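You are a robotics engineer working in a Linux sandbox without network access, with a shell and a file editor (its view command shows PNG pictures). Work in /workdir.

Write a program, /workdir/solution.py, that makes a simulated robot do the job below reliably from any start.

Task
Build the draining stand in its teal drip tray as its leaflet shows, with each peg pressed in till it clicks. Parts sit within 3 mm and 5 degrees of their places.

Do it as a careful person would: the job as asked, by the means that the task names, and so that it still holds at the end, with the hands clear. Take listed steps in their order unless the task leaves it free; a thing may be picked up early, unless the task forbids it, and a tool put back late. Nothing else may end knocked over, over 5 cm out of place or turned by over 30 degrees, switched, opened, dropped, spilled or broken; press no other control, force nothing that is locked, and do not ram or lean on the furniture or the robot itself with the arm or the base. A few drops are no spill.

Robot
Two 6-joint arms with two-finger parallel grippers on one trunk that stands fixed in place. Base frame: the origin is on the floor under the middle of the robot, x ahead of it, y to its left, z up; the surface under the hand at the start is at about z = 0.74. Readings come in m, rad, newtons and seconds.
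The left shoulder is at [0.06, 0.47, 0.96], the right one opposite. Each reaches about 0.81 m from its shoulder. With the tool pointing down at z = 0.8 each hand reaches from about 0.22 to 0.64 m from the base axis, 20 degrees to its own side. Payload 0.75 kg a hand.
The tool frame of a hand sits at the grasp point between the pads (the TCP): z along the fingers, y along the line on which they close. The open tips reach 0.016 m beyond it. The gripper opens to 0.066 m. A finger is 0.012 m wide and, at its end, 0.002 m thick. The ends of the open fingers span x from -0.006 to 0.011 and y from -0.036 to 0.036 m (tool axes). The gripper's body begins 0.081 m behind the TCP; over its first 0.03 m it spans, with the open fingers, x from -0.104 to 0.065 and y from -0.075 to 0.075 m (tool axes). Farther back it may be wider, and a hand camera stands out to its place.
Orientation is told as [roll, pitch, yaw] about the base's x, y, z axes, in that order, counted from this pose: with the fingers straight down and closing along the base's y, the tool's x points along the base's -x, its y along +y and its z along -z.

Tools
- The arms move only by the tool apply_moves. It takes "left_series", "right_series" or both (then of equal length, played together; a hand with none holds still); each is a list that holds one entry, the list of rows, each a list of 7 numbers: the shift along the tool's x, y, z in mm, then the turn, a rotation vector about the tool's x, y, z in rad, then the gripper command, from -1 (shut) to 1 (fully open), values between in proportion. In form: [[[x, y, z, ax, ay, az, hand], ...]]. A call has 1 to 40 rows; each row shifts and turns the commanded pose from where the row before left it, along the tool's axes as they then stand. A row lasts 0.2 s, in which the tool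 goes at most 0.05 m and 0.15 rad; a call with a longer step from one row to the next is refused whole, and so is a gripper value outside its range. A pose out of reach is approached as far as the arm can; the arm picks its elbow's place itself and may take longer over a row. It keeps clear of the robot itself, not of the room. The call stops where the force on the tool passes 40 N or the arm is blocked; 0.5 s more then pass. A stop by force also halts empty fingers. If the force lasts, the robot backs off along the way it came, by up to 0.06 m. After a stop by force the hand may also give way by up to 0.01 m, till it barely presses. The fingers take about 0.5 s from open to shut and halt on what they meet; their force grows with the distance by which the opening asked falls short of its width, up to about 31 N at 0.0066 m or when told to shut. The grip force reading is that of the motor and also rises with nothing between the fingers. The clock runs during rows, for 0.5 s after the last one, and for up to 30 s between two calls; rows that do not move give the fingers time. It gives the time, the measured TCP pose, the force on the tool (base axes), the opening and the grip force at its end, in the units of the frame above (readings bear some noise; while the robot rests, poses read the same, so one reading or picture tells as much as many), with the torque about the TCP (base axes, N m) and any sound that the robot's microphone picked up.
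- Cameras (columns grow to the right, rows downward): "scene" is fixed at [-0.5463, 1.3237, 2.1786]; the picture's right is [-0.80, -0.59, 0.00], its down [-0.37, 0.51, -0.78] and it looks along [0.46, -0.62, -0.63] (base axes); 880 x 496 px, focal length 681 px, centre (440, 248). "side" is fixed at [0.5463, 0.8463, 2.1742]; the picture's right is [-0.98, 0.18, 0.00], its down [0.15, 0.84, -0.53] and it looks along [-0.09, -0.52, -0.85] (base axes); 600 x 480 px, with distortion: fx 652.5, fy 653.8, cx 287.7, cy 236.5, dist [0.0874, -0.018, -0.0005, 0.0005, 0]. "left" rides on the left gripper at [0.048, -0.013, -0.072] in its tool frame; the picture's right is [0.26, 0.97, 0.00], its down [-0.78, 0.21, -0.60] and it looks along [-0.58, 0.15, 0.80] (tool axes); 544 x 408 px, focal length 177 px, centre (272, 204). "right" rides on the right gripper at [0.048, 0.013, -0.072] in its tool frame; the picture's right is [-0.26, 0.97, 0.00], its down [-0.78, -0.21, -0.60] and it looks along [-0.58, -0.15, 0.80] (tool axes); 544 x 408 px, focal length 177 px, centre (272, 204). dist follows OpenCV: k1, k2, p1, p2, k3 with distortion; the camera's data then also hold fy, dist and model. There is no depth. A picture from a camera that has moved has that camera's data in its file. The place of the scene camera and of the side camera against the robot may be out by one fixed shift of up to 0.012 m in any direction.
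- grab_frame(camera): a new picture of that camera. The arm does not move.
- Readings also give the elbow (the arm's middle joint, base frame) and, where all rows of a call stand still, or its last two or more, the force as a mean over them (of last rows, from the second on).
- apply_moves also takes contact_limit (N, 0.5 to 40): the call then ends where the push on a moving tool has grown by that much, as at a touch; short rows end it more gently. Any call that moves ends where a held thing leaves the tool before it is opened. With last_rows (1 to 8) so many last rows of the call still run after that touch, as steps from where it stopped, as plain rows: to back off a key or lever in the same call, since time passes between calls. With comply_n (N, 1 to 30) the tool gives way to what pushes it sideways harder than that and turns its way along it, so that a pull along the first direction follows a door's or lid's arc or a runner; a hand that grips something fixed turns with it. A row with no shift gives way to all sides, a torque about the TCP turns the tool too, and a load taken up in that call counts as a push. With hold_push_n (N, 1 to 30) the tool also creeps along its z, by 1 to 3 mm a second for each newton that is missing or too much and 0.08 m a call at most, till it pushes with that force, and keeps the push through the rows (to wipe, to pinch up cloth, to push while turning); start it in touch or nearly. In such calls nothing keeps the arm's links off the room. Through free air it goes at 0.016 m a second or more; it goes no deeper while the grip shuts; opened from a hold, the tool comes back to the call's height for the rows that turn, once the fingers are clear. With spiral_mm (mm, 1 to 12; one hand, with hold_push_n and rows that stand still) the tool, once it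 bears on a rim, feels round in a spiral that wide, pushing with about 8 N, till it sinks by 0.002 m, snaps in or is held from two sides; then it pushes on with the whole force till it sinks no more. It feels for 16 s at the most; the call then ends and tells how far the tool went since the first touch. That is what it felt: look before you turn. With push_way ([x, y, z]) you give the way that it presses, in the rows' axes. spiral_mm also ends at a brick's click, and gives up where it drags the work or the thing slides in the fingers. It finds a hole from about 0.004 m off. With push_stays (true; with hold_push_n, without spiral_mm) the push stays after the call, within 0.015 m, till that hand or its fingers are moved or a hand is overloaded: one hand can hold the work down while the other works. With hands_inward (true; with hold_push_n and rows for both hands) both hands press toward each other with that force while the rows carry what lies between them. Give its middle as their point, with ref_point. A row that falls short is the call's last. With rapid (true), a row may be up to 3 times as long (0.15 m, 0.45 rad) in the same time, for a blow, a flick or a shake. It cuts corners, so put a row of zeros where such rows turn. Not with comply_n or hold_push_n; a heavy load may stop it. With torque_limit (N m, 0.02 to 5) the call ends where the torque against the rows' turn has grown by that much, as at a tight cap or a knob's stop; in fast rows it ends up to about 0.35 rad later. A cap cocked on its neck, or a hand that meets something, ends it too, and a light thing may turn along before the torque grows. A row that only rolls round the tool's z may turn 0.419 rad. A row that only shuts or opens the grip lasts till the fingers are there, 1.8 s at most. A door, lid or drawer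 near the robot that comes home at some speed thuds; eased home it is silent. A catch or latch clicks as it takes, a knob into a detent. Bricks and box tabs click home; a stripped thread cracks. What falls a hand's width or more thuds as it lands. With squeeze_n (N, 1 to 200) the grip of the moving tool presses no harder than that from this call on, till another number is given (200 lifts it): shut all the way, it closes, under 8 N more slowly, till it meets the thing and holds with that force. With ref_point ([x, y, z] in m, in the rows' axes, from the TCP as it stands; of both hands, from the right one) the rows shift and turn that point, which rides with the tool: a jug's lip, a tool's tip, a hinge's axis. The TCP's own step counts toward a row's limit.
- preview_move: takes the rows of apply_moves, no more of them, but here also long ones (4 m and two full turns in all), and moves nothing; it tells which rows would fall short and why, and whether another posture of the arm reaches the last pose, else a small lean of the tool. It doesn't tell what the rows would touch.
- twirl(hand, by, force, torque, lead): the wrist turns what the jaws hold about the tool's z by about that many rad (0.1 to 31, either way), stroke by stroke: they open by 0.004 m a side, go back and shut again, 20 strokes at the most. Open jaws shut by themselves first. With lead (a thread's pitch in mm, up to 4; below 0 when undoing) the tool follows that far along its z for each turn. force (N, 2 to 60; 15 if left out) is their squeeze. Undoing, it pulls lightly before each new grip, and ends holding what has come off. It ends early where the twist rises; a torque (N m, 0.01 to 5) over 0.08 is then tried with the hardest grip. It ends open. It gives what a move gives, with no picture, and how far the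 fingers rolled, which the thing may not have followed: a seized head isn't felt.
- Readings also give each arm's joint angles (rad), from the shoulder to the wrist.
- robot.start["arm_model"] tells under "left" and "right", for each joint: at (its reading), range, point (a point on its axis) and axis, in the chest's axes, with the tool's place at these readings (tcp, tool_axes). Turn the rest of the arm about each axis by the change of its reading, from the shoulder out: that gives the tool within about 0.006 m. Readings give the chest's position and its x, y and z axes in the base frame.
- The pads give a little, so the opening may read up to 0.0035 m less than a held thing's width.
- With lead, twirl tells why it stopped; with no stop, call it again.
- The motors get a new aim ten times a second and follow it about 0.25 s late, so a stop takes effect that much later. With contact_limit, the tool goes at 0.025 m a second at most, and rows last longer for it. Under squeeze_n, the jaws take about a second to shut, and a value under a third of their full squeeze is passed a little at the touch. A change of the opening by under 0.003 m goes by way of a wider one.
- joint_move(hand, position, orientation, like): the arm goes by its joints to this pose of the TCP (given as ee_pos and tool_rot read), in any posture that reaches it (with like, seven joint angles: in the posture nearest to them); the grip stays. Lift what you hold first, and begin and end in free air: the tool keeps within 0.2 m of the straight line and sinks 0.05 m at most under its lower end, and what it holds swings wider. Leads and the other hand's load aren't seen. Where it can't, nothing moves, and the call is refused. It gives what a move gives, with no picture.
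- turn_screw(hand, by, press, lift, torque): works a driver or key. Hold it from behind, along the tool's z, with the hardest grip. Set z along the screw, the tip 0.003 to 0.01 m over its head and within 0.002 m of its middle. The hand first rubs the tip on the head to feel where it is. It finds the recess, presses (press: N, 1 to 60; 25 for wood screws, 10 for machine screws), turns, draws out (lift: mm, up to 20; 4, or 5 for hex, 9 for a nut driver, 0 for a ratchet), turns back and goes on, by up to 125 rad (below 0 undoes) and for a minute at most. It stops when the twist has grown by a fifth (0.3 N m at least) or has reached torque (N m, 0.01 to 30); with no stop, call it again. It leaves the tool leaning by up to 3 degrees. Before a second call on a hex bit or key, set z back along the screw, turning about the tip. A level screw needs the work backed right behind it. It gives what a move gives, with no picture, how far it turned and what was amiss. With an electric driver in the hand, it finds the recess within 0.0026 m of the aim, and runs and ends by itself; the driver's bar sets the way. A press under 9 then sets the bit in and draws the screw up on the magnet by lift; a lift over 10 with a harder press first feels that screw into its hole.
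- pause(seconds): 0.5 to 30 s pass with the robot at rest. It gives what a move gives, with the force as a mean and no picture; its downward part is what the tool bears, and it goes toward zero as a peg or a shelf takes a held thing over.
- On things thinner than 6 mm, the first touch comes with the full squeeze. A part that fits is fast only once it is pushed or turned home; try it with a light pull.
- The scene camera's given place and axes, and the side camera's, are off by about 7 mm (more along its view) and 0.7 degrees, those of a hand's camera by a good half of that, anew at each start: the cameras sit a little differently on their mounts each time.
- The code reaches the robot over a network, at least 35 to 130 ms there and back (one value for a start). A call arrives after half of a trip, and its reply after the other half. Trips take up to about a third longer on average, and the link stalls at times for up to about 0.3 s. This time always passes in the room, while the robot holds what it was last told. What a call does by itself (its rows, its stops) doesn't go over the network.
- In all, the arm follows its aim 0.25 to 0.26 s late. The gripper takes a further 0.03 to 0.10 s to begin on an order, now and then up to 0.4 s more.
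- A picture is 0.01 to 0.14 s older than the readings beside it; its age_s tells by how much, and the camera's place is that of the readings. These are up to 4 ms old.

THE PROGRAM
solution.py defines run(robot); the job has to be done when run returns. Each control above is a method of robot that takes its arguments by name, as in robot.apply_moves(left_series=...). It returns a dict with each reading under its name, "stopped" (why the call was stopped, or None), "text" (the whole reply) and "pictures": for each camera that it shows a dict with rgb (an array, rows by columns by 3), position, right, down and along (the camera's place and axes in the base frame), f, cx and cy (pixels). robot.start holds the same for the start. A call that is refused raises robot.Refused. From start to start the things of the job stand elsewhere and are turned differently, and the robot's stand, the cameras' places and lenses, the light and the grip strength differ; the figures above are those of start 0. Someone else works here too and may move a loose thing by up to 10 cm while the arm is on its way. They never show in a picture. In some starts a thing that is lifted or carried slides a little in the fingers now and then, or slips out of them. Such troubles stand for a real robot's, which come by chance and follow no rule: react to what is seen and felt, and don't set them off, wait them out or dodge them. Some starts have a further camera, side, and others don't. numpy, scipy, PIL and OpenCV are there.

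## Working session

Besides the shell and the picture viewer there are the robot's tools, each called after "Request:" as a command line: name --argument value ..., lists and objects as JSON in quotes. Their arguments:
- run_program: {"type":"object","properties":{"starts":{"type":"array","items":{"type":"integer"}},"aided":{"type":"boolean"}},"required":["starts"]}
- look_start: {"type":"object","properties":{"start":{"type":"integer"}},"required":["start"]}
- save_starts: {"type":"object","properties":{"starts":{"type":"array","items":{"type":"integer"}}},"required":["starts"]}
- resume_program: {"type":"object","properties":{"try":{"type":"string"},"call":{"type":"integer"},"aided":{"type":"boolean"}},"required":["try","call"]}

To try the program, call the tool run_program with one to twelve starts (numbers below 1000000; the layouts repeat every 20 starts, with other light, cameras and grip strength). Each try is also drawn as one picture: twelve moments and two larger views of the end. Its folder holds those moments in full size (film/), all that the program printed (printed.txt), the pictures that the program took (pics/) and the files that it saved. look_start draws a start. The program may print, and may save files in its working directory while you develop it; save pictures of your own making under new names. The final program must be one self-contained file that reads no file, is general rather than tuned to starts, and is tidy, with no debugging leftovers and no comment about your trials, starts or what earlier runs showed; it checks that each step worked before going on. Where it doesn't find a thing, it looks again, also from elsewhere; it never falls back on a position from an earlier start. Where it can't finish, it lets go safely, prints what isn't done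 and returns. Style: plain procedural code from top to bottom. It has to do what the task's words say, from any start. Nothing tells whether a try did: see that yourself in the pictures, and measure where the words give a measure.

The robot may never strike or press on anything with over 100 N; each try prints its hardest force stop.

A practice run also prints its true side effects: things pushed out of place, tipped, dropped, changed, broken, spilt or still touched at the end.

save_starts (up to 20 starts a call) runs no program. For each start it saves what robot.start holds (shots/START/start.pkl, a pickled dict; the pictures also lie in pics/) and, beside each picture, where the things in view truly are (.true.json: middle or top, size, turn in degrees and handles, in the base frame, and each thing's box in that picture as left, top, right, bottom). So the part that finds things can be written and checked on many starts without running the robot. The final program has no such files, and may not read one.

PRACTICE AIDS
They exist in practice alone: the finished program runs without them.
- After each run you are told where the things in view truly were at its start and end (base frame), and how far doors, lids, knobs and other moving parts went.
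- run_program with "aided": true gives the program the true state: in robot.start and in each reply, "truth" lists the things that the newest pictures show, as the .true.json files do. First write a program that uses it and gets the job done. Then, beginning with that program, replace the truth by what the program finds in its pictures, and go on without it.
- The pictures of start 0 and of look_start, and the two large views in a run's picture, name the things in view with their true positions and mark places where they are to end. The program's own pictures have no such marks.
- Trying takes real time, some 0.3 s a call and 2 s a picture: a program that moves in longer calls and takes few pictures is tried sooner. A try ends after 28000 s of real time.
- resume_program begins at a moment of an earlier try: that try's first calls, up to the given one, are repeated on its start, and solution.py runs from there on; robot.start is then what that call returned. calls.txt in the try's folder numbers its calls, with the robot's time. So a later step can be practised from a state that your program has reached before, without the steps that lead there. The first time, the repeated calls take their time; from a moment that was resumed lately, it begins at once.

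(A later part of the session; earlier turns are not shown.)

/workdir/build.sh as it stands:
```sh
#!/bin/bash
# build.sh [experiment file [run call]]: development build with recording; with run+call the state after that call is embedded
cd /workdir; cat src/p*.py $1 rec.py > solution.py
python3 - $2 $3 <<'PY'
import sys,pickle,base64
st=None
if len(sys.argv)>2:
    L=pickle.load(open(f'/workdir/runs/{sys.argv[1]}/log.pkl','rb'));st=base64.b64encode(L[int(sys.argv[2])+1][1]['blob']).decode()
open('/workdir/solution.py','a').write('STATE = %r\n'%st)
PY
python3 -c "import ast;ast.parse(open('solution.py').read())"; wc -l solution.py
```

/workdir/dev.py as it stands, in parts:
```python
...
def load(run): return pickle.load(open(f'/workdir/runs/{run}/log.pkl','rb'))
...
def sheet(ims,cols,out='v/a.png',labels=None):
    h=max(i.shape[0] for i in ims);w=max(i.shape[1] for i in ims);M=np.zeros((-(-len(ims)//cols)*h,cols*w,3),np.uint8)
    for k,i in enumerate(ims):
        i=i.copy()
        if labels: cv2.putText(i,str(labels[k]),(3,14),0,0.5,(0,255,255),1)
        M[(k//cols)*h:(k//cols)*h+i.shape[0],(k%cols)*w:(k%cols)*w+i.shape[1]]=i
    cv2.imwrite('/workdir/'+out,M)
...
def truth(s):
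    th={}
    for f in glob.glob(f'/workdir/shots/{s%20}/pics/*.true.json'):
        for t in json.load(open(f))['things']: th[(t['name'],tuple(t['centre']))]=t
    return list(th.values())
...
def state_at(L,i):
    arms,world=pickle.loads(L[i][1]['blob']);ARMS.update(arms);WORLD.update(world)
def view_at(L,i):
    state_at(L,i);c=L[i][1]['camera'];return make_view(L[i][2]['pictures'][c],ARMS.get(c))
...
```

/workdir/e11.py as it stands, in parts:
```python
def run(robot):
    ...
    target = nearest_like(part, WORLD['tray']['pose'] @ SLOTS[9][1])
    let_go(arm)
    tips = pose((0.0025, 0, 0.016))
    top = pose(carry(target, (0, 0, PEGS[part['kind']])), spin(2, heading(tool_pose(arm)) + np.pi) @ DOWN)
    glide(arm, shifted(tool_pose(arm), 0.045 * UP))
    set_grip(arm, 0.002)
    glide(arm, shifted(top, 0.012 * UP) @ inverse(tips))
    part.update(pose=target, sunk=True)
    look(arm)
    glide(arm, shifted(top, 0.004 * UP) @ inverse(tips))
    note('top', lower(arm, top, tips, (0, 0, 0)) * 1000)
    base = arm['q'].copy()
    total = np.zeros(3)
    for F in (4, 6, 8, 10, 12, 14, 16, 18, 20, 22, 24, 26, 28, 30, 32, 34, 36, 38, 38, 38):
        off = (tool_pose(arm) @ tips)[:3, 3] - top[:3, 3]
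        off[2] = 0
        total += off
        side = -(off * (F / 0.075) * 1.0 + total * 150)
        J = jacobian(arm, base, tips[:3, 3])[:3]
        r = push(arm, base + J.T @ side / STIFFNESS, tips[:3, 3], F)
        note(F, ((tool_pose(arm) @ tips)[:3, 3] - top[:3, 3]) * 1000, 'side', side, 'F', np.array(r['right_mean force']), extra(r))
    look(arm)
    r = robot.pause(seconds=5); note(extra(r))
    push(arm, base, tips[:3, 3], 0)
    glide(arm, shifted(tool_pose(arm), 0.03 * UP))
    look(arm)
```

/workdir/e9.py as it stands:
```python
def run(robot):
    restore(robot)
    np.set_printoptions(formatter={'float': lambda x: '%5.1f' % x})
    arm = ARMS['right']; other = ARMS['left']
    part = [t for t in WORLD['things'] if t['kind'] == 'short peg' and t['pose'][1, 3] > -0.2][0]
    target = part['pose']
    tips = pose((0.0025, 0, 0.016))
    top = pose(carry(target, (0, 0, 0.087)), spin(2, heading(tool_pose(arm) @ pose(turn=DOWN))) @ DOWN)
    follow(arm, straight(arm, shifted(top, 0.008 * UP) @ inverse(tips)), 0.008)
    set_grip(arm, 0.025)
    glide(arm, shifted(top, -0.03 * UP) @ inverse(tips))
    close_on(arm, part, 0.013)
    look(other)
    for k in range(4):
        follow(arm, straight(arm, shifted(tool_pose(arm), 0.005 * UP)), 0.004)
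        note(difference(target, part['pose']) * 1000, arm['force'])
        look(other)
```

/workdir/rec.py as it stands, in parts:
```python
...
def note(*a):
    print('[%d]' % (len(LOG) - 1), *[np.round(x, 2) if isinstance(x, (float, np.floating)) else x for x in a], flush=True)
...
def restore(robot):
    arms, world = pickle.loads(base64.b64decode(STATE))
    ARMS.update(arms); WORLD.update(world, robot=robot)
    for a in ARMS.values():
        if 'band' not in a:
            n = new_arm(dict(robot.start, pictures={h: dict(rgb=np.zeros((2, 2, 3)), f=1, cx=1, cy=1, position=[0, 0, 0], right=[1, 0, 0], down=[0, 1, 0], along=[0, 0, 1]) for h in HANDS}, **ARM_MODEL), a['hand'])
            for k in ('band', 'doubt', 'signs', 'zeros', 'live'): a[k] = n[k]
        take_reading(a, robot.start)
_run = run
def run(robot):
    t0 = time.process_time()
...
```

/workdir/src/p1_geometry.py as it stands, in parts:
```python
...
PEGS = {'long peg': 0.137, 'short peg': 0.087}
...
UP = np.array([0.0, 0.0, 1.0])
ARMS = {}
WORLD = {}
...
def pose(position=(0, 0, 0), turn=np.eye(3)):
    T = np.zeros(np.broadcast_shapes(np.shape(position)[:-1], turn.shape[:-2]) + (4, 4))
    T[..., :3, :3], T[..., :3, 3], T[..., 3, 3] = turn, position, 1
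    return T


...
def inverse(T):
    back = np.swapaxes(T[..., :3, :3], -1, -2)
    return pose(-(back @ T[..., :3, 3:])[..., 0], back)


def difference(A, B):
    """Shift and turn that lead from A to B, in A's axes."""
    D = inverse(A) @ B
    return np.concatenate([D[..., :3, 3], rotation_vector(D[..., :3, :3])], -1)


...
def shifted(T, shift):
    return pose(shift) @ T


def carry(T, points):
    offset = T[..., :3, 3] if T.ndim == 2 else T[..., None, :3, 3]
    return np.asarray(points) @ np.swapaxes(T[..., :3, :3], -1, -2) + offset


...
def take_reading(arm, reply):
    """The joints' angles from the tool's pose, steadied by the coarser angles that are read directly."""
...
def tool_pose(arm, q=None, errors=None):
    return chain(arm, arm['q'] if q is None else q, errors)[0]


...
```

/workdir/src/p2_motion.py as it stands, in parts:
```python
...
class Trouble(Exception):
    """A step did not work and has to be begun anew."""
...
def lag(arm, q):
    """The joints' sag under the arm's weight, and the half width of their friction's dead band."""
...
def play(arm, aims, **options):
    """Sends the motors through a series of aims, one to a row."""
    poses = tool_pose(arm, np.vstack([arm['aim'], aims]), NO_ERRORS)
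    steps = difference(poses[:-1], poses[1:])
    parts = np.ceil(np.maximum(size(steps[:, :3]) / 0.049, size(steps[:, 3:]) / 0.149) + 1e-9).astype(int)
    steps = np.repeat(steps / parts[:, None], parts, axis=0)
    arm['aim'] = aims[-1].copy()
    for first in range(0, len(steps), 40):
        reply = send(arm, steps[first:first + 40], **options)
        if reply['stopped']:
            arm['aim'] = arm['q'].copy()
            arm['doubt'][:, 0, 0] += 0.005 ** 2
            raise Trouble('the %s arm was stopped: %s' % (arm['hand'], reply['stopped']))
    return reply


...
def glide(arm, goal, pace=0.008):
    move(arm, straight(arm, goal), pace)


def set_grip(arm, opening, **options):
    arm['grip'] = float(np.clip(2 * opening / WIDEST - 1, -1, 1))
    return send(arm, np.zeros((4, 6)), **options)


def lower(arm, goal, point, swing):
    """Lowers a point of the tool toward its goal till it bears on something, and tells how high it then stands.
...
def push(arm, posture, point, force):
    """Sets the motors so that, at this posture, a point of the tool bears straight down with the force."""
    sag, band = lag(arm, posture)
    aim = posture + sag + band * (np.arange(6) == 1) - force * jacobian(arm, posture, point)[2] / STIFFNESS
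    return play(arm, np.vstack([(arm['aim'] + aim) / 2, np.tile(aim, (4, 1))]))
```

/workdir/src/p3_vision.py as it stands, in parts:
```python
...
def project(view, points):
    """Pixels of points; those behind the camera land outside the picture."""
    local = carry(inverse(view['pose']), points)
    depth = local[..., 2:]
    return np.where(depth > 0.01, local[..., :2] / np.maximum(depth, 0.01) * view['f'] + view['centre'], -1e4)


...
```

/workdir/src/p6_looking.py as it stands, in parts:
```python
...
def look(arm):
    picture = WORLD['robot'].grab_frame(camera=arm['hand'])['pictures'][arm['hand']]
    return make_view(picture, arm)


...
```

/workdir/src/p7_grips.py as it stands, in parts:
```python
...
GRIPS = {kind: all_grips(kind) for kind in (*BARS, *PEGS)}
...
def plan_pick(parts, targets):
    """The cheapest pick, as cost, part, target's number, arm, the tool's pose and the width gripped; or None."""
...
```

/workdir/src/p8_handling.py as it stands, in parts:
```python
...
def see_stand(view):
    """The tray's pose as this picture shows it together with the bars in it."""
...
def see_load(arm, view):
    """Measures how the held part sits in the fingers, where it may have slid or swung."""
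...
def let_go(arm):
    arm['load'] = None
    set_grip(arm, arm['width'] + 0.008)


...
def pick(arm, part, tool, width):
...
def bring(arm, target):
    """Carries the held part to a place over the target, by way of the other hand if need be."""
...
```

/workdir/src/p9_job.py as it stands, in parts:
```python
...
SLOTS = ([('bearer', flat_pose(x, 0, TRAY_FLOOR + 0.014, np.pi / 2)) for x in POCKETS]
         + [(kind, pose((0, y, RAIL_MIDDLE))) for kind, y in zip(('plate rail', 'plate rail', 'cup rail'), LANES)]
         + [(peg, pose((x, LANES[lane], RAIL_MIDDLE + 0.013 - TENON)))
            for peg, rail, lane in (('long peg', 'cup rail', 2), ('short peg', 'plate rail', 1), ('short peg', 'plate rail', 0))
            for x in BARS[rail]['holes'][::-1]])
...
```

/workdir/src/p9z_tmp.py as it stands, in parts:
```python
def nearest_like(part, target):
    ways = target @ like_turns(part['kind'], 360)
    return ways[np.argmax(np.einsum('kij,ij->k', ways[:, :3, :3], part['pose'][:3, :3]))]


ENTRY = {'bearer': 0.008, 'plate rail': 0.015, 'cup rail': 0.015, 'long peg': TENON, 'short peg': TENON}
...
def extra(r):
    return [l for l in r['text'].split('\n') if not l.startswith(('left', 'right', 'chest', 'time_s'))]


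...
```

Request:
resume_program --try "028_start0" --call 229

```text
start 0: the program ran to its end; ended at 531 s after 21 calls; force stops 0; side effects: none; picture: runs/033_start0/film.png
truly, at the start (base frame, m): drip tray middle [0.436, -0.051, 0.747], turned -86.0 degrees; cross bearer middle [0.56, 0.228, 0.762], turned -18.0 degrees; cross bearer middle [0.534, 0.152, 0.762], turned 177.0 degrees; plate rail middle [0.46, 0.355, 0.761], turned 0.0 degrees; plate rail middle [0.516, 0.453, 0.753], turned 7.0 degrees; cup rail middle [0.46, 0.305, 0.761], turned 0.0 degrees; short peg middle [0.358, -0.33, 0.793], turned -97.0 degrees; short peg middle [0.352, -0.375, 0.793], turned -97.0 degrees; short peg middle [0.405, -0.335, 0.793], turned -97.0 degrees; short peg middle [0.4, -0.381, 0.793], turned -97.0 degrees; short peg middle [0.453, -0.341, 0.793], turned -97.0 degrees; short peg middle [0.448, -0.386, 0.793], turned -97.0 degrees; short peg middle [0.501, -0.346, 0.793], turned -97.0 degrees; short peg middle [0.495, -0.392, 0.793], turned -97.0 degrees; long peg middle [0.548, -0.352, 0.818], turned -97.0 degrees; long peg middle [0.543, -0.398, 0.818], turned -97.0 degrees
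truly, at the end (base frame, m): drip tray middle [0.436, -0.052, 0.747], turned -86.0 degrees; cross bearer middle [0.429, 0.053, 0.759], turned 4.0 degrees; cross bearer middle [0.444, -0.157, 0.759], turned 4.0 degrees; plate rail middle [0.375, -0.057, 0.77], turned 94.0 degrees; plate rail middle [0.436, -0.052, 0.77], turned 94.0 degrees; cup rail middle [0.499, -0.048, 0.77], turned 94.0 degrees; short peg middle [0.358, -0.33, 0.793], turned -97.0 degrees; short peg middle [0.352, -0.375, 0.793], turned -97.0 degrees; short peg middle [0.405, -0.335, 0.793], turned -97.0 degrees; short peg middle [0.4, -0.381, 0.793], turned -97.0 degrees; short peg middle [0.453, -0.341, 0.793], turned -97.0 degrees; short peg middle [0.448, -0.386, 0.793], turned -97.0 degrees; short peg middle [0.501, -0.346, 0.793], turned -97.0 degrees; short peg middle [0.495, -0.392, 0.793], turned -97.0 degrees; long peg middle [0.548, -0.352, 0.818], turned -97.0 degrees; long peg middle [0.543, -0.398, 0.818], turned -97.0 degrees
[1] 0.16 0.07 0.14 0.96
[4] 0.05 0.07 0.15 0.89
[6] 0.05 0.2 0.14 0.95
[11] -0.05 0.07 0.13 0.89
[13] -0.16 0.07 0.13 0.69
[16] -0.05 0.2 0.12 0.68
[18] -0.16 0.2 0.15 0.98
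cpu 20 calls 23 pictures 7
```

```bash
cd /workdir && python3 - <<'E'
from dev import *
L=load('033_start0');cs=[i for i,l in enumerate(L) if l[0]=='grab_frame']
P=((0.155, 0.07), (0.052, 0.07), (0.052, 0.2),(-0.052, 0.07), (-0.155, 0.07), (-0.052, 0.2), (-0.155, 0.2))
ims=[]
for c,(y,z) in zip(cs,P):
    v=view_at(L,c);lf=[t for t in WORLD['things'] if t['kind']=='leaflet'][0]
    a,b=np.meshgrid(np.linspace(0.06,-0.06,480),np.linspace(0.075,-0.075,600))
    px=project(v,carry(lf['pose'],np.dstack([0*a,y+a,z+b]))).astype(np.float32)
    ims.append(cv2.remap(L[c][2]['pictures'][L[c][1]['camera']]['rgb'][...,::-1].copy(),px,None,cv2.INTER_CUBIC))
sheet([ims[2],ims[5],ims[6],ims[6]*0,ims[0],ims[1],ims[3],ims[4]],4)
E
```

```text
(no output)
```

View /workdir/v/a.png

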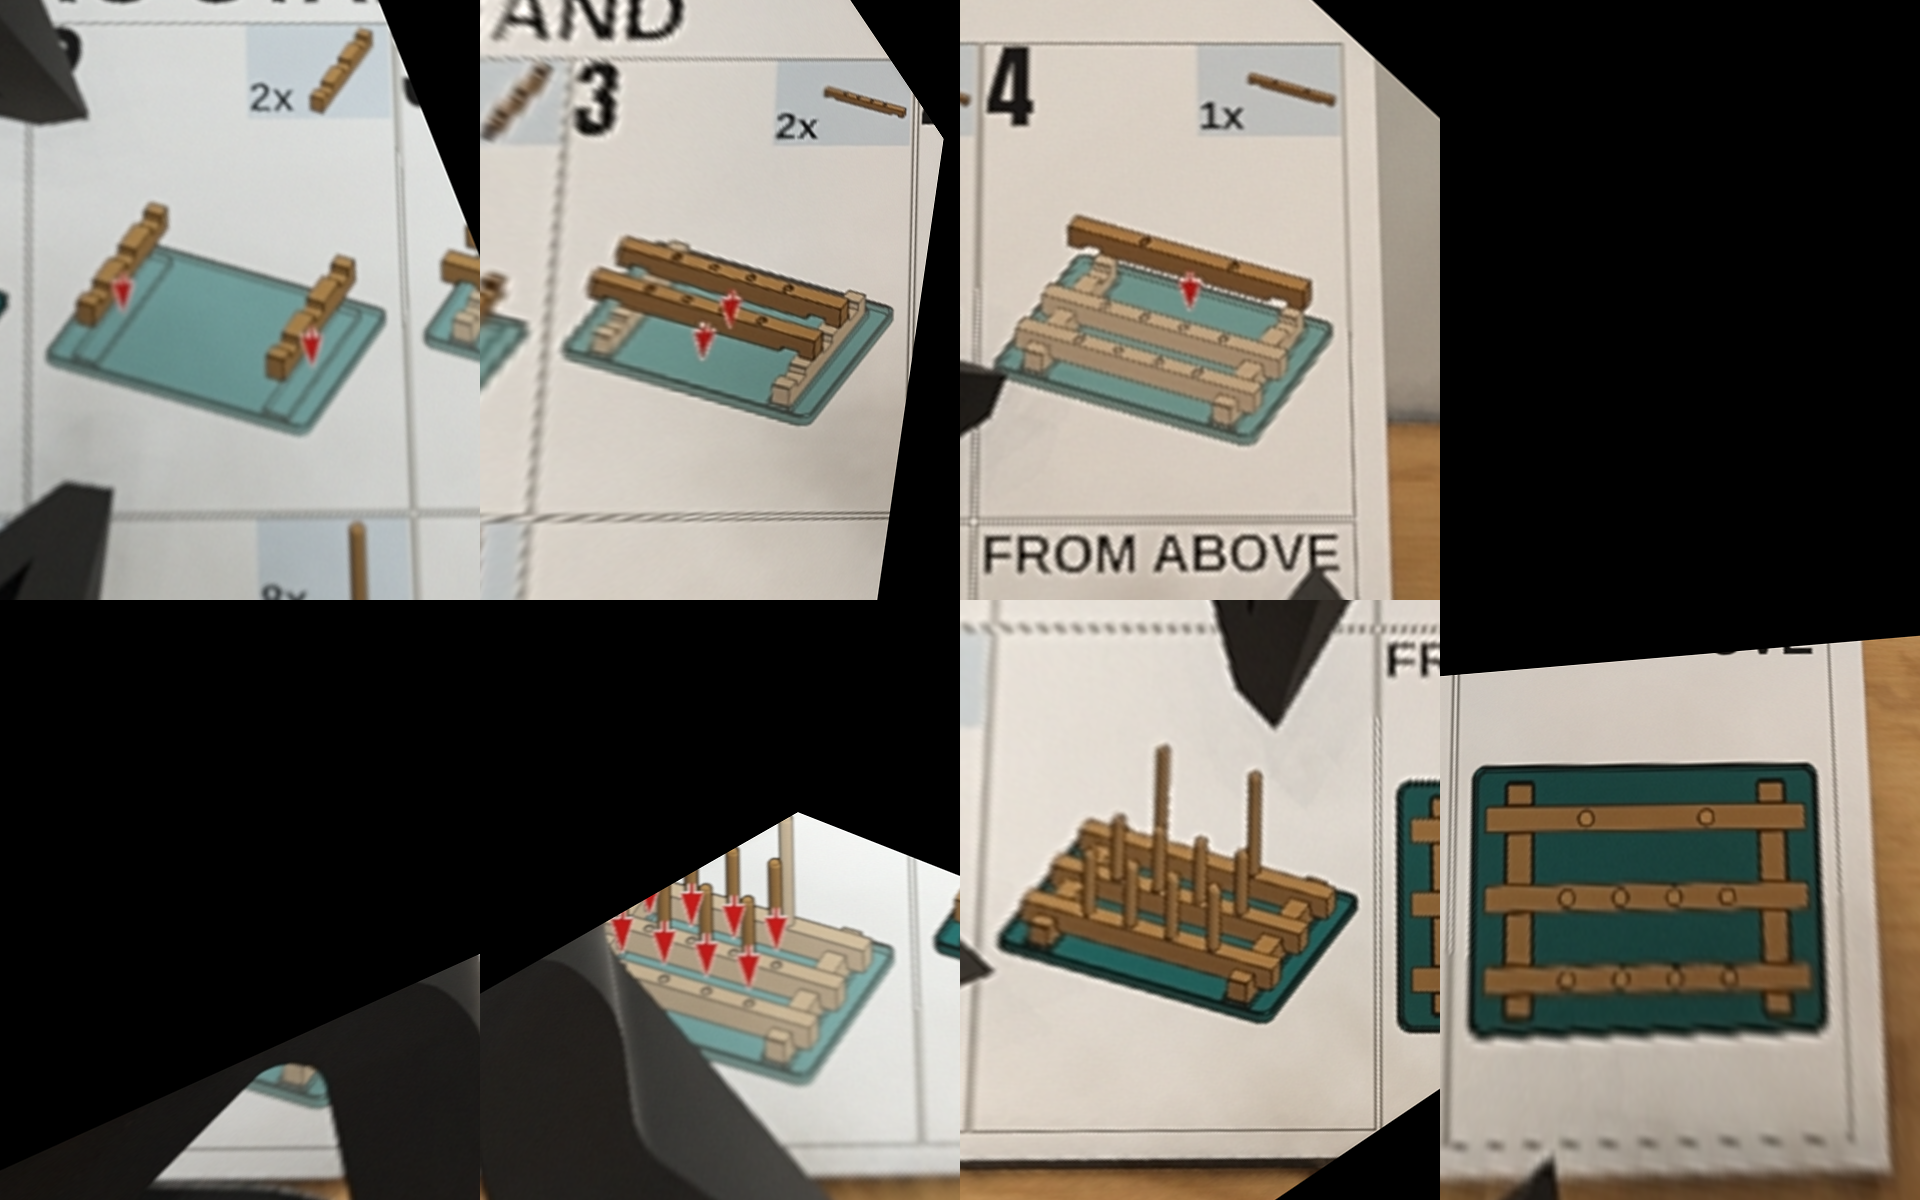

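```bash
cd /workdir && python3 - <<'E'
from dev import *
for s in range(20):
    T=truth(s)
    t=[x for x in T if x['name']=='drip tray'][0]
    print(s,t['centre'],t['yaw'],{k:v for k,v in t.items() if k not in('name','centre','size','yaw','tilt','foot_top_z','box')},sorted(set(x['name'] for x in T)), set(round(x['yaw']) for x in T if 'peg' in x['name']))
print(json.load(open('shots/0/pics/000_side.true.json')).keys())
L=load('033_start0')
for i,l in enumerate(L[:8]):
    if l[0]=='apply_moves':
        state_at(L,i+1);a=ARMS['left'];print(i,a['q'],a['aim'],l[2]['text'].split('\n')[-1][:200])
E
```

```text
0 [0.436, -0.051, 0.747] -86.0 {} ['cross bearer', 'cup rail', 'drip tray', 'long peg', 'plate rail', 'short peg'] {-97}
1 [0.399, -0.001, 0.747] 93.0 {} ['cross bearer', 'cup rail', 'drip tray', 'long peg', 'plate rail', 'short peg'] {-106}
2 [0.475, -0.016, 0.747] -84.0 {} ['cross bearer', 'cup rail', 'drip tray', 'long peg', 'plate rail', 'short peg'] {-82}
3 [0.459, -0.1, 0.747] -23.0 {} ['cross bearer', 'cup rail', 'drip tray', 'long peg', 'plate rail', 'short peg'] {-88}
4 [0.499, -0.094, 0.747] -86.0 {} ['cross bearer', 'cup rail', 'drip tray', 'long peg', 'plate rail', 'short peg'] {-98}
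5 [0.437, -0.074, 0.747] -70.0 {} ['cross bearer', 'cup rail', 'drip tray', 'long peg', 'plate rail', 'short peg'] {-93}
6 [0.461, -0.086, 0.747] -88.0 {} ['cross bearer', 'cup rail', 'drip tray', 'long peg', 'plate rail', 'short peg'] {-90}
7 [0.46, -0.077, 0.747] 75.0 {} ['cross bearer', 'cup rail', 'drip tray', 'long peg', 'plate rail', 'short peg'] {-96}
8 [0.438, -0.063, 0.747] -174.0 {} ['cross bearer', 'cup rail', 'drip tray', 'long peg', 'plate rail', 'short peg'] {-83}
9 [0.464, -0.05, 0.747] 171.0 {} ['cross bearer', 'cup rail', 'drip tray', 'long peg', 'plate rail', 'short peg'] {-86}
10 [0.465, -0.086, 0.747] -87.0 {} ['cross bearer', 'cup rail', 'drip tray', 'long peg', 'plate rail', 'short peg'] {-85}
11 [0.334, 0.005, 0.747] -91.0 {} ['cross bearer', 'cup rail', 'drip tray', 'long peg', 'plate rail', 'short peg'] {-70}
12 [0.535, -0.038, 0.747] -74.0 {} ['cross bearer', 'cup rail', 'drip tray', 'long peg', 'plate rail', 'short peg'] {-85}
13 [0.459, -0.043, 0.747] -101.0 {} ['cross bearer', 'cup rail', 'drip tray', 'long peg', 'plate rail', 'short peg'] {-84}
14 [0.445, -0.094, 0.747] 6.0 {} ['cross bearer', 'cup rail', 'drip tray', 'long peg', 'plate rail', 'short peg'] {-91}
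15 [0.467, -0.065, 0.747] -90.0 {} ['cross bearer', 'cup rail', 'drip tray', 'long peg', 'plate rail', 'short peg'] {-90}
16 [0.447, -0.051, 0.747] 123.0 {} ['cross bearer', 'cup rail', 'drip tray', 'long peg', 'plate rail', 'short peg'] {-88}
17 [0.498, -0.108, 0.747] -97.0 {} ['cross bearer', 'cup rail', 'drip tray', 'long peg', 'plate rail', 'short peg'] {-86}
18 [0.458, -0.026, 0.747] 29.0 {} ['cross bearer', 'cup rail', 'drip tray', 'long peg', 'plate rail', 'short peg'] {-85}
19 [0.5, -0.067, 0.747] 81.0 {} ['cross bearer', 'cup rail', 'drip tray', 'long peg', 'plate rail', 'short peg'] {-93}
dict_keys(['time_s', 'things'])
1 [-0.72 -0.36  0.59 -0.48  0.99 -2.18] [-0.7  -0.51  0.77 -0.1   0.8  -2.74] chest axes: [[1.0, 0.0, 0.0], [0.0, 1.0, 0.0], [0.0, 0.0, 1.0]]
2 [-0.6  -0.15  0.33 -0.5   0.95 -2.38] [-0.61 -0.56  1.04  1.2   0.4  -2.66] chest axes: [[1.0, 0.0, 0.0], [0.0, 1.0, 0.0], [0.0, 0.0, 1.0]]
3 [-0.6  -0.14  0.3  -0.54  0.95 -2.35] [-0.6  -0.25  0.63 -0.07  0.75 -2.43] chest axes: [[1.0, 0.0, 0.0], [0.0, 1.0, 0.0], [0.0, 0.0, 1.0]]
5 [-0.59 -0.13  0.24 -0.67  0.99 -2.34] [-0.59 -0.2   0.35 -0.57  0.83 -1.85] chest axes: [[1.0, 0.0, 0.0], [0.0, 1.0, 0.0], [0.0, 0.0, 1.0]]
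7 [-0.59 -0.13  0.21 -0.69  1.02 -2.52] [-0.64 -0.4   0.51  1.13  0.36 -2.75] chest axes: [[1.0, 0.0, 0.0], [0.0, 1.0, 0.0], [0.0, 0.0, 1.0]]
```

```bash
cd /workdir && python3 - <<'E'
s=open('src/p2_motion.py').read()
s=s.replace("""    arm['aim'] = aims[-1].copy()
    for first in range(0, len(steps), 40):""","""    for first in range(0, len(steps), 40):""")
s=s.replace("""            raise Trouble('the %s arm was stopped: %s' % (arm['hand'], reply['stopped']))
    return reply""","""            raise Trouble('the %s arm was stopped: %s' % (arm['hand'], reply['stopped']))
    arm['aim'] = aims[-1].copy()
    return reply""")
open('src/p2_motion.py','w').write(s)
s=open('e11.py').read()
s=s.replace("32, 34, 36, 38, 38, 38)","32, 32, 32)").replace("        note(F, ((tool","        if F > 29: note(F, ((tool")
s=s.replace("""    look(arm)
    r = robot.pause(seconds=5); note(extra(r))""","""    r = robot.pause(seconds=5); note(extra(r), r.get('truth') and [(t['name'], t['centre'], t['tilt']) for t in r['truth'] if abs(t['centre'][1] + 0.05) < 0.15])""")
s+="""    set_grip(arm, 0.025)
    glide(arm, shifted(top, -0.03 * UP) @ inverse(tips))
    r = robot.grab_frame(camera='right'); note(r.get('truth'))
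    set_grip(arm, 0)
    for i in range(3):
        glide(arm, shifted(tool_pose(arm), 0.008 * UP)); note(arm['force'], arm['opening'] * 1000)
"""
open('e11.py','w').write(s)
E
./build.sh e11.py 030_start0 32
```

```text
1582 solution.py
```

Request:
resume_program --try "030_start0" --call 261 --aided true

```text
start 0: the program ran to its end; ended at 636 s after 36 calls; force stops 0; side effects: drain peg0 is still touched; picture: runs/034_start0/film.png
truly, at the start (base frame, m): drip tray middle [0.436, -0.051, 0.747], turned -86.0 degrees; cross bearer middle [0.56, 0.228, 0.762], turned -18.0 degrees; cross bearer middle [0.534, 0.152, 0.762], turned 177.0 degrees; plate rail middle [0.46, 0.355, 0.761], turned 0.0 degrees; plate rail middle [0.516, 0.453, 0.753], turned 7.0 degrees; cup rail middle [0.46, 0.305, 0.761], turned 0.0 degrees; short peg middle [0.358, -0.33, 0.793], turned -97.0 degrees; short peg middle [0.352, -0.375, 0.793], turned -97.0 degrees; short peg middle [0.405, -0.335, 0.793], turned -97.0 degrees; short peg middle [0.4, -0.381, 0.793], turned -97.0 degrees; short peg middle [0.453, -0.341, 0.793], turned -97.0 degrees; short peg middle [0.448, -0.386, 0.793], turned -97.0 degrees; short peg middle [0.501, -0.346, 0.793], turned -97.0 degrees; short peg middle [0.495, -0.392, 0.793], turned -97.0 degrees; long peg middle [0.548, -0.352, 0.818], turned -97.0 degrees; long peg middle [0.543, -0.398, 0.818], turned -97.0 degrees
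truly, at the end (base frame, m): drip tray middle [0.436, -0.052, 0.747], turned -86.0 degrees; cross bearer middle [0.429, 0.053, 0.759], turned 4.0 degrees; cross bearer middle [0.444, -0.157, 0.759], turned 4.0 degrees; plate rail middle [0.375, -0.057, 0.77], turned 94.0 degrees; plate rail middle [0.437, -0.053, 0.77], turned 94.0 degrees; cup rail middle [0.499, -0.048, 0.77], turned 94.0 degrees; short peg middle [0.435, -0.031, 0.836], turned 45.0 degrees; short peg middle [0.352, -0.375, 0.793], turned -97.0 degrees; short peg middle [0.405, -0.335, 0.793], turned -97.0 degrees; short peg middle [0.4, -0.381, 0.793], turned -97.0 degrees; short peg middle [0.453, -0.341, 0.793], turned -97.0 degrees; short peg middle [0.448, -0.386, 0.793], turned -97.0 degrees; short peg middle [0.501, -0.346, 0.793], turned -97.0 degrees; short peg middle [0.495, -0.392, 0.793], turned -97.0 degrees; long peg middle [0.548, -0.352, 0.818], turned -97.0 degrees; long peg middle [0.543, -0.398, 0.818], turned -97.0 degrees
ate rail', [0.437, -0.053, 0.77], 0), ('cup rail', [0.499, -0.048, 0.77], 0), ('short peg', [0.436, -0.03, 0.814], 1)]
[32] [{'name': 'drip tray', 'centre': [0.436, -0.052, 0.747], 'size': [0.29, 0.21, 0.014], 'yaw': -86.0, 'tilt': 0, 'foot_top_z': [0.74, 0.754]}, {'name': 'cross bearer', 'centre': [0.429, 0.052, 0.759], 'size': [0.18, 0.02, 0.028], 'yaw': 4.0, 'tilt': 0, 'foot_top_z': [0.745, 0.773]}, {'name': 'cross bearer', 'centre': [0.444, -0.157, 0.759], 'size': [0.18, 0.02, 0.028], 'yaw': 4.0, 'tilt': 0, 'foot_top_z': [0.745, 0.773]}, {'name': 'plate rail', 'centre': [0.375, -0.057, 0.77], 'size': [0.266, 0.02, 0.026], 'yaw': 94.0, 'tilt': 0, 'foot_top_z': [0.757, 0.783]}, {'name': 'plate rail', 'centre': [0.437, -0.053, 0.77], 'size': [0.266, 0.02, 0.026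], 'yaw': 94.0, 'tilt': 0, 'foot_top_z': [0.757, 0.783]}, {'name': 'cup rail', 'centre': [0.499, -0.048, 0.77], 'size': [0.266, 0.02, 0.026], 'yaw': 94.0, 'tilt': 0, 'foot_top_z': [0.757, 0.783]}, {'name': 'short peg', 'centre': [0.436, -0.03, 0.814], 'size': [0.013, 0.013, 0.087], 'yaw': 44.0, 'tilt': 0, 'foot_top_z': [0.771, 0.858]}, {'name': 'short peg', 'centre': [0.352, -0.375, 0.793], 'size': [0.013, 0.013, 0.087], 'yaw': -97.0, 'tilt': 0, 'foot_top_z': [0.75, 0.837]}, {'name': 'short peg', 'centre': [0.405, -0.335, 0.793], 'size': [0.013, 0.013, 0.087], 'yaw': -97.0, 'tilt': 0, 'foot_top_z': [0.75, 0.837]}, {'name': 'short peg', 'centre': [0.4, -0.381, 0.793], 'size': [0.013, 0.013, 0.087], 'yaw': -97.0, 'tilt': 0, 'foot_top_z': [0.75, 0.837]}, {'name': 'short peg', 'centre': [0.453, -0.341, 0.793], 'size': [0.013, 0.013, 0.087], 'yaw': -97.0, 'tilt': 0, 'foot_top_z': [0.75, 0.837]}, {'name': 'short peg', 'centre': [0.448, -0.386, 0.793], 'size': [0.013, 0.013, 0.087], 'yaw': -97.0, 'tilt': 0, 'foot_top_z': [0.75, 0.837]}, {'name': 'short peg', 'centre': [0.501, -0.346, 0.793], 'size': [0.013, 0.013, 0.087], 'yaw': -97.0, 'tilt': 0, 'foot_top_z': [0.75, 0.837]}, {'name': 'short peg', 'centre': [0.495, -0.392, 0.793], 'size': [0.013, 0.013, 0.087], 'yaw': -97.0, 'tilt': 0, 'foot_top_z': [0.75, 0.837]}, {'name': 'long peg', 'centre': [0.548, -0.352, 0.818], 'size': [0.013, 0.013, 0.137], 'yaw': -97.0, 'tilt': 0, 'foot_top_z': [0.75, 0.887]}, {'name': 'long peg', 'centre': [0.543, -0.398, 0.818], 'size': [0.013, 0.013, 0.137], 'yaw': -97.0, 'tilt': 0, 'foot_top_z': [0.75, 0.887]}]
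[34] [ -4.0  -4.9  -1.1] 11.8
[35] [  4.2   4.5   0.2] 11.8
[36] [ -6.8  -7.4  -2.3] 11.8
cpu 0 calls 38 pictures 3
```

```bash
cd /workdir && python3 - <<'E'
s=open('rec.py').read()
s=s.replace("        take_reading(a, robot.start)\n","        take_reading(a, robot.start)\n        if np.abs(a['aim'] - a['q']).max() > 0.15: a['aim'] = a['q'] + lag(a, a['q'])[0]\n")
open('rec.py','w').write(s)
E
cat > e13.py <<'E'


def run(robot):
    restore(robot)
    np.set_printoptions(formatter={'float': lambda x: '%5.1f' % x})
    number = min((5, 6), key=lambda n: (WORLD['tray']['pose'] @ SLOTS[n][1])[1, 3])
    GRIPS['long peg'] = GRIPS['long peg'][GRIPS['long peg']['pose'][:, 2, 2] < -0.999]
    targets = {number: WORLD['tray']['pose'] @ SLOTS[number][1]}
    pegs = [t for t in WORLD['things'] if t['kind'] == 'long peg']
    cost, part, number, arm, tool, width = plan_pick(pegs[WHICH:WHICH + 1], targets)
    note(number, part['pose'][:3, 3] * 1000)
    pick(arm, part, tool, width)
    arm = bring(arm, targets[number])
    seat = SLOTS[number][1]
    for rise in (0.012, None):
        view = look(arm)
        see_load(arm, view)
        target = nearest_like(part, see_stand(view) @ seat)
        if rise:
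            glide(arm, shifted(target, (rise + ENTRY[part['kind']]) * UP) @ inverse(arm['hold']))
    for n in range(6):
        height = lower(arm, target, arm['hold'], (0.002, 0.002, 0))
        note('  HEIGHT', difference(target, part['pose']) * 1000, 'F', arm['force'])
        if height < -0.001: break
        glide(arm, shifted(target, (height + 0.007) * UP) @ inverse(arm['hold']))
    let_go(arm)
    palm = pose((0, 0, -0.081))
    top = pose(carry(target, (0, 0, PEGS[part['kind']])), tool_pose(arm)[:3, :3])
    glide(arm, shifted(top, 0.008 * UP) @ inverse(palm))
    note('palm', lower(arm, shifted(top, -0.012 * UP), palm, (0, 0, 0)) * 1000 - 12, arm['force'])
    set_grip(arm, 0)
    base = arm['q'].copy()
    def show(tag, r):
        note(tag, difference(top, tool_pose(arm) @ palm) * 1000, 'F', np.array(r.get('right_mean force', r['right_force'])), extra(r))
    for F in (10, 20, 26):
        show(F, push(arm, base, palm[:3, 3], F))
    q6 = arm['aim'][5]
    for goal in (2.9, 1.4, 0, -1.4, -2.9, q6):
        aims = np.tile(arm['aim'], (30, 1)); aims[:, 5] = np.linspace(arm['aim'][5], goal, 31)[1:]
        show('twist', play(arm, aims))
    push(arm, base, palm[:3, 3], 0)
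    glide(arm, shifted(tool_pose(arm), 0.02 * UP))
WHICH = 0
E
./build.sh e13.py 028_start0 28
```

```text
1589 solution.py
```

Request:
resume_program --try "028_start0" --call 229

```text
start 0: the program ran to its end; ended at 734 s after 84 calls; force stops 0; side effects: drain peg8 is still touched; picture: runs/035_start0/film.png
truly, at the start (base frame, m): drip tray middle [0.436, -0.051, 0.747], turned -86.0 degrees; cross bearer middle [0.56, 0.228, 0.762], turned -18.0 degrees; cross bearer middle [0.534, 0.152, 0.762], turned 177.0 degrees; plate rail middle [0.46, 0.355, 0.761], turned 0.0 degrees; plate rail middle [0.516, 0.453, 0.753], turned 7.0 degrees; cup rail middle [0.46, 0.305, 0.761], turned 0.0 degrees; short peg middle [0.358, -0.33, 0.793], turned -97.0 degrees; short peg middle [0.352, -0.375, 0.793], turned -97.0 degrees; short peg middle [0.405, -0.335, 0.793], turned -97.0 degrees; short peg middle [0.4, -0.381, 0.793], turned -97.0 degrees; short peg middle [0.453, -0.341, 0.793], turned -97.0 degrees; short peg middle [0.448, -0.386, 0.793], turned -97.0 degrees; short peg middle [0.501, -0.346, 0.793], turned -97.0 degrees; short peg middle [0.495, -0.392, 0.793], turned -97.0 degrees; long peg middle [0.548, -0.352, 0.818], turned -97.0 degrees; long peg middle [0.543, -0.398, 0.818], turned -97.0 degrees
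truly, at the end (base frame, m): drip tray middle [0.435, -0.052, 0.747], turned -86.0 degrees; cross bearer middle [0.426, 0.052, 0.759], turned 4.0 degrees; cross bearer middle [0.441, -0.158, 0.759], turned 4.0 degrees; plate rail middle [0.372, -0.057, 0.77], turned 94.0 degrees; plate rail middle [0.434, -0.053, 0.77], turned 94.0 degrees; cup rail middle [0.495, -0.052, 0.8], turned 93.0 degrees; short peg middle [0.358, -0.33, 0.793], turned -97.0 degrees; short peg middle [0.352, -0.375, 0.793], turned -97.0 degrees; short peg middle [0.405, -0.335, 0.793], turned -97.0 degrees; short peg middle [0.4, -0.381, 0.793], turned -97.0 degrees; short peg middle [0.453, -0.341, 0.793], turned -97.0 degrees; short peg middle [0.448, -0.386, 0.793], turned -97.0 degrees; short peg middle [0.501, -0.346, 0.793], turned -97.0 degrees; short peg middle [0.495, -0.392, 0.793], turned -97.0 degrees; long peg middle [0.5, -0.104, 0.873], turned 6.0 degrees; long peg middle [0.543, -0.398, 0.818], turned -97.0 degrees
.1] 0 [  2.4   4.2  -2.0]
[49]     low [ -0.2   1.1  15.0   3.4   1.8  -1.1] 2.38 [ -4.6  -2.9  -2.8]
[50]     low [ -0.8  -0.2  12.7  -1.7   3.4   0.7] 2.65 [  6.6   6.0   0.2]
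[51]     low [ -0.8   0.4  11.0   0.3   1.3  -0.7] 3.39 [ -3.3  -2.3  -0.8]
[52]     low [ -0.9   1.3   8.2   3.5  -0.3  -2.0] 2.97 [ -2.6  -2.6  -0.1]
[53]     low [ -1.3   0.9   5.7   1.9  -0.7  -0.4] 2.81 [ -8.4  -6.5  -1.9]
[54]     low [ -0.2  -3.3   5.4 -12.3  -4.9  -0.2] 5.0 [  6.7   5.5   4.7]
[54]   HEIGHT [ -0.2  -3.3   5.4 -12.3  -4.9  -0.2] F [  6.7   5.5   4.7]
[55]     low [  1.6   0.5  20.8   1.8  -0.7  -1.2] -1.0 [  1.0   2.5  -2.9]
[56]     low [  0.4   3.0  19.0  10.5   2.2   2.5] 0.38 [ -4.4  -3.1  -2.2]
[57]     low [ -0.8  -1.0  17.8  -3.4   5.1   1.0] 2.11 [ -0.1   1.4  -1.3]
[58]     low [ -1.1   0.4  14.4   1.4   2.9  -2.8] 1.3 [  2.3   2.6  -0.2]
[59]     low [ -0.8  -1.4  12.3  -5.4   1.2  -1.0] 1.92 [  9.2   8.6   2.7]
[60]     low [ -0.5   0.7  11.4  -1.7  -1.9   1.3] 3.59 [  4.4   3.3   0.9]
[61]     low [ -0.5   0.9  11.3  -1.2  -1.8  -0.6] 5.76 [ -1.8  -0.3  -0.1]
[61]   HEIGHT [ -0.5   0.9  11.3  -1.2  -1.8  -0.6] F [ -1.8  -0.3  -0.1]
[64]     low [  2.7   2.9 -37.7   1.2   5.5   5.5] -1.0 [ -5.1  -3.5  -0.8]
[65]     low [ -0.5   2.0 -31.1  10.4 -10.8   6.8] 0 [-10.5  -8.9   1.8]
[66]     low [  2.2   0.4 -30.2  27.2   6.2   1.7] 2.14 [  4.3   3.4   5.4]
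[67]     low [  0.4   0.6 -26.6  28.2  -3.7   3.4] 1.08 [ -1.2  -1.5   2.2]
[68]     low [  0.0   0.6 -23.8  27.8  -8.1   3.6] 1.1 [ -0.9  -1.0   1.8]
[69]     low [ -0.4   0.4 -21.9  32.8  -8.7  -1.5] 1.92 [  0.9   2.4   2.4]
[70]     low [  0.1   0.6 -19.9  41.1  -0.7  -3.6] 2.51 [ -2.7  -1.9   4.3]
[71]     low [  0.3   0.5 -19.9  41.3   1.8  -3.8] 5.02 [ -3.6  -1.7   5.6]
[71] palm 7.86 [ -3.6  -1.7   5.6]
[73] 10 [  1.0   5.0  -7.5  42.0  -4.8   0.1] F [  0.1   0.9   2.9] []
[74] 20 [  0.8   5.2  -4.6  40.7  -5.9  -1.5] F [  2.4   3.4   8.6] []
[75] 26 [  0.8   5.3  -3.1  40.8  -6.2  -1.9] F [  4.6   4.9  13.0] ['heard: snap']
[77] twist [ -0.6   3.7  -3.0  38.3   3.9 -552.4] F [  9.2   7.6  14.8] []
[78] twist [ -2.5   3.5  -2.9  41.9  26.1 -2026.8] F [  4.8   7.1  15.6] []
[79] twist [ -3.2   5.1  -2.7 -27.2 -47.1 2856.1] F [ -4.5  -0.8  15.4] []
[80] twist [ -1.7   7.0  -2.8   9.9 -39.0 1461.0] F [  6.2   7.0  16.4] []
[81] twist [ -1.0   5.2  -2.9  32.9 -12.3 -33.7] F [ -3.1  -0.9  14.1] []
[82] twist [ -1.0   5.3  -2.7  31.8 -14.4  -6.6] F [  4.8   4.9  15.1] []
cpu 3 calls 86 pictures 6
```

```bash
cd /workdir
head -30 runs/035_start0/printed.txt; python3 - <<'E'
s=open('e13.py').read()
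s=s.replace("WHICH = 0","WHICH = 1").replace("    restore(robot)\n","    restore(robot)\n    WORLD['jm'] = 0\n")
a=s.index("    q6 = arm['aim'][5]");b=s.index("    push(arm, base, palm[:3, 3], 0)")
s=s[:a]+s[b:]
s=s.replace("if height < -0.001: break","if height < 0.007: break")
open('e13.py','w').write(s)
E
./build.sh e13.py 028_start0 28; grep -n "PLAN long" -A3 runs/028_start0/printed.txt | head; python3 - <<'E'
from dev import *
L=load('028_start0');state_at(L,len(L)-1)
for t in WORLD['things']:
    if 'seat' in t: print(t['kind'],t['slot'],t['pose'][:3,3])
    elif t['kind']=='long peg': print(t['pose'][:3,3])
E
```

```text
[0] 5 [548.5 -356.0 748.0]
[5] part 0.94 58 [  0.8   0.4  -2.0  -4.3  -1.4   0.0]
[6] miss [ -0.5  -0.2  -0.1  -0.5  -2.7  -2.2]
[7] part 0.95 58 [ -0.2   0.5   0.2  -0.7   1.3  -0.0]
[8] miss [  1.0  -0.6   1.1   1.1   0.6   0.8]
[9] part 0.88 51 [ -0.0   0.2   1.1   2.0  -0.7  -0.0]
[10] closed 11.4 of 13.0
[12] load [0.72, 0.82, 0.79, 0.78, 0.74, 0.76, 0.86] 33 [  0.5  -0.0  -0.9   5.4   2.6   0.1]
[14] load [0.84, 0.88, 0.83, 0.81, 0.74, 0.81, 0.82] 36 [ -0.9  -2.6   1.7   4.9   2.6  -0.1]
[14] stand 0.88 555 [ -0.2   0.4   0.3  -1.2   0.7  -3.2]
[16] load [0.75, 0.76, 0.74, 0.64, 0.79, 0.73, 0.79] 39 [  0.2   1.2   1.6  13.3  -1.0   0.1]
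[16] stand 0.92 532 [ -0.2  -0.0   0.4  -0.4   0.4   0.7]
[16]     low [  1.3  -0.7  29.2   1.9  -3.7  -1.4] -1.0 [ 10.0   7.2   1.5]
[17]     low [ -1.1   0.5  27.2   6.8   3.5  -1.6] 0.21 [  2.1   1.2   0.8]
[18]     low [  0.6   1.1  24.9  10.4  -2.8  -1.7] 0.84 [ -0.4   0.5   1.5]
[19]     low [ -0.7   1.8  20.4  11.9   2.1  -1.5] 0 [ -3.5  -2.5  -0.2]
[20]     low [  0.3  -0.7  18.6   3.2  -1.7  -1.3] 1.24 [  4.7   4.1   2.5]
[21]     low [ -0.4   1.0  17.5   8.8   0.0  -1.4] 2.9 [ -5.4  -4.1  -0.3]
[22]     low [ -1.2   1.6  13.6  10.6   2.2  -1.3] 1.41 [ -6.4  -5.4  -0.3]
[23]     low [  0.8  -1.4  12.3   0.8  -4.2  -1.1] 2.85 [ -1.2   0.2   1.8]
[24]     low [  0.1  -0.6   9.7   3.6  -3.3   2.2] 2.67 [  1.2   1.2   1.3]
[25]     low [ -0.3  -1.9   7.5  -1.8  -2.1   2.4] 2.87 [  0.3  -0.9   0.7]
[26]     low [  0.0   0.6   4.5   7.3  -3.2   3.1] 2.33 [  8.7   7.3   5.7]
[27]     low [ -0.1  -0.7   4.0   2.2  -3.6   1.6] 4.4 [  4.3   3.3   4.9]
[27]   HEIGHT [ -0.1  -0.7   4.0   2.2  -3.6   1.6] F [  4.3   3.3   4.9]
[28]     low [  1.0   0.7  16.7   1.3  -0.6  -3.9] -1.0 [ -0.2   0.6  -2.3]
[29]     low [  0.6   2.0  12.7   7.0   1.6  -0.9] 0 [ -0.7  -0.3  -0.4]
[30]     low [  0.2   2.3   8.6   7.2   1.8   3.2] 0 [ -2.2  -2.3  -1.4]
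[31]     low [ -1.1   1.0   6.4   1.6   6.4   2.3] 0.75 [ -7.4  -7.3  -0.4]
[32]     low [ -0.8  -1.2   4.5  -4.3  -0.7  -2.5] 1.73 [  7.4   7.6   4.3]
1586 solution.py
28:[28] PLAN long peg 5 right 0.17
29-[32] part 0.92 60 [ -0.1  -0.9   0.2  -0.6  -2.0  -0.0]
30-[33] miss [  0.9  -1.3  -0.4   7.3  -2.0  -1.2]
31-[34] part 0.89 58 [  0.4   0.9  -1.4  -0.3   2.6  -0.0]
plate rail 3 [ 0.44 -0.06  0.77]
cup rail 4 [ 0.5  -0.05  0.77]
plate rail 2 [ 0.38 -0.06  0.77]
bearer 1 [ 0.45 -0.16  0.76]
bearer 0 [0.43 0.05 0.76]
[ 0.55 -0.36  0.75]
long peg 5 [ 0.5  -0.1   0.77]
```

Request:
resume_program --try "028_start0" --call 229

```text
start 0: the program ran to its end; ended at 587 s after 44 calls; force stops 0; side effects: drain peg9 is still touched; picture: runs/036_start0/film.png
truly, at the start (base frame, m): drip tray middle [0.436, -0.051, 0.747], turned -86.0 degrees; cross bearer middle [0.56, 0.228, 0.762], turned -18.0 degrees; cross bearer middle [0.534, 0.152, 0.762], turned 177.0 degrees; plate rail middle [0.46, 0.355, 0.761], turned 0.0 degrees; plate rail middle [0.516, 0.453, 0.753], turned 7.0 degrees; cup rail middle [0.46, 0.305, 0.761], turned 0.0 degrees; short peg middle [0.358, -0.33, 0.793], turned -97.0 degrees; short peg middle [0.352, -0.375, 0.793], turned -97.0 degrees; short peg middle [0.405, -0.335, 0.793], turned -97.0 degrees; short peg middle [0.4, -0.381, 0.793], turned -97.0 degrees; short peg middle [0.453, -0.341, 0.793], turned -97.0 degrees; short peg middle [0.448, -0.386, 0.793], turned -97.0 degrees; short peg middle [0.501, -0.346, 0.793], turned -97.0 degrees; short peg middle [0.495, -0.392, 0.793], turned -97.0 degrees; long peg middle [0.548, -0.352, 0.818], turned -97.0 degrees; long peg middle [0.543, -0.398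, 0.818], turned -97.0 degrees
truly, at the end (base frame, m): drip tray middle [0.436, -0.052, 0.747], turned -86.0 degrees; cross bearer middle [0.428, 0.053, 0.759], turned 5.0 degrees; cross bearer middle [0.444, -0.156, 0.759], turned 4.0 degrees; plate rail middle [0.375, -0.057, 0.77], turned 94.0 degrees; plate rail middle [0.436, -0.052, 0.77], turned 94.0 degrees; cup rail middle [0.498, -0.047, 0.77], turned 94.0 degrees; short peg middle [0.358, -0.33, 0.793], turned -97.0 degrees; short peg middle [0.352, -0.375, 0.793], turned -97.0 degrees; short peg middle [0.405, -0.335, 0.793], turned -97.0 degrees; short peg middle [0.4, -0.381, 0.793], turned -97.0 degrees; short peg middle [0.453, -0.341, 0.793], turned -97.0 degrees; short peg middle [0.448, -0.386, 0.793], turned -97.0 degrees; short peg middle [0.501, -0.346, 0.793], turned -97.0 degrees; short peg middle [0.495, -0.392, 0.793], turned -97.0 degrees; long peg middle [0.548, -0.352, 0.818], turned -97.0 degrees; long peg middle [0.503, -0.096, 0.865], turned 174.0 degrees
[0] 5 [542.7 -401.6 748.6]
[5] part 0.94 60 [  0.3   0.7  -0.2   4.1  -0.9  -0.0]
[6] miss [  0.9   0.3  -1.0  -2.8   2.5   1.8]
[7] part 0.99 54 [ -0.1   0.2  -0.9   4.9  -0.1  -0.0]
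[8] miss [ -0.7  -0.8   0.5   2.6  -0.8  -3.2]
[9] part 0.93 46 [ -0.0   0.1   0.2   3.1  -0.5   0.0]
[10] closed 11.8 of 13.0
[12] load [0.94, 0.76, 0.84, 0.53, 0.49, 0.84, 0.83] 48 [  0.2  -1.2   1.8 -30.3  -6.3  -0.0]
[15] load [0.84, 0.81, 0.83, 0.75, 0.94, 0.9, 0.83] 33 [ -0.1   0.6   1.2   9.1   0.6  -0.1]
[15] stand 0.88 510 [ -0.5   0.4   0.7  -1.9   0.6  -3.6]
[17] load [0.81, 0.74, 0.76, 0.75, 0.83, 0.81, 0.8] 31 [  0.3   0.4   0.7  -3.0  -0.6  -0.0]
[17] stand 0.9 451 [ -0.1   0.4   0.4  -0.9   0.6   0.6]
[23]   HEIGHT [ -0.1   1.7  10.3   2.0   2.6  -1.9] F [  0.1   2.1   1.1]
[32]   HEIGHT [ -0.5   2.8   0.3   5.8   7.6   0.4] F [  4.6   3.4   5.2]
[38] palm 3.07 [ -7.5  -6.2   3.5]
[40] 10 [  1.0  -0.2  -3.2   0.1   9.7   1.5] F [ -5.2  -4.7   7.6] []
[41] 20 [  0.8   0.3  -2.7   1.1  10.2   1.7] F [  6.0   5.3  18.9] []
[42] 26 [  0.9   0.3  -2.6  -0.1   6.3   1.9] F [ -1.7  -1.1  22.8] []
cpu 3 calls 46 pictures 6
```

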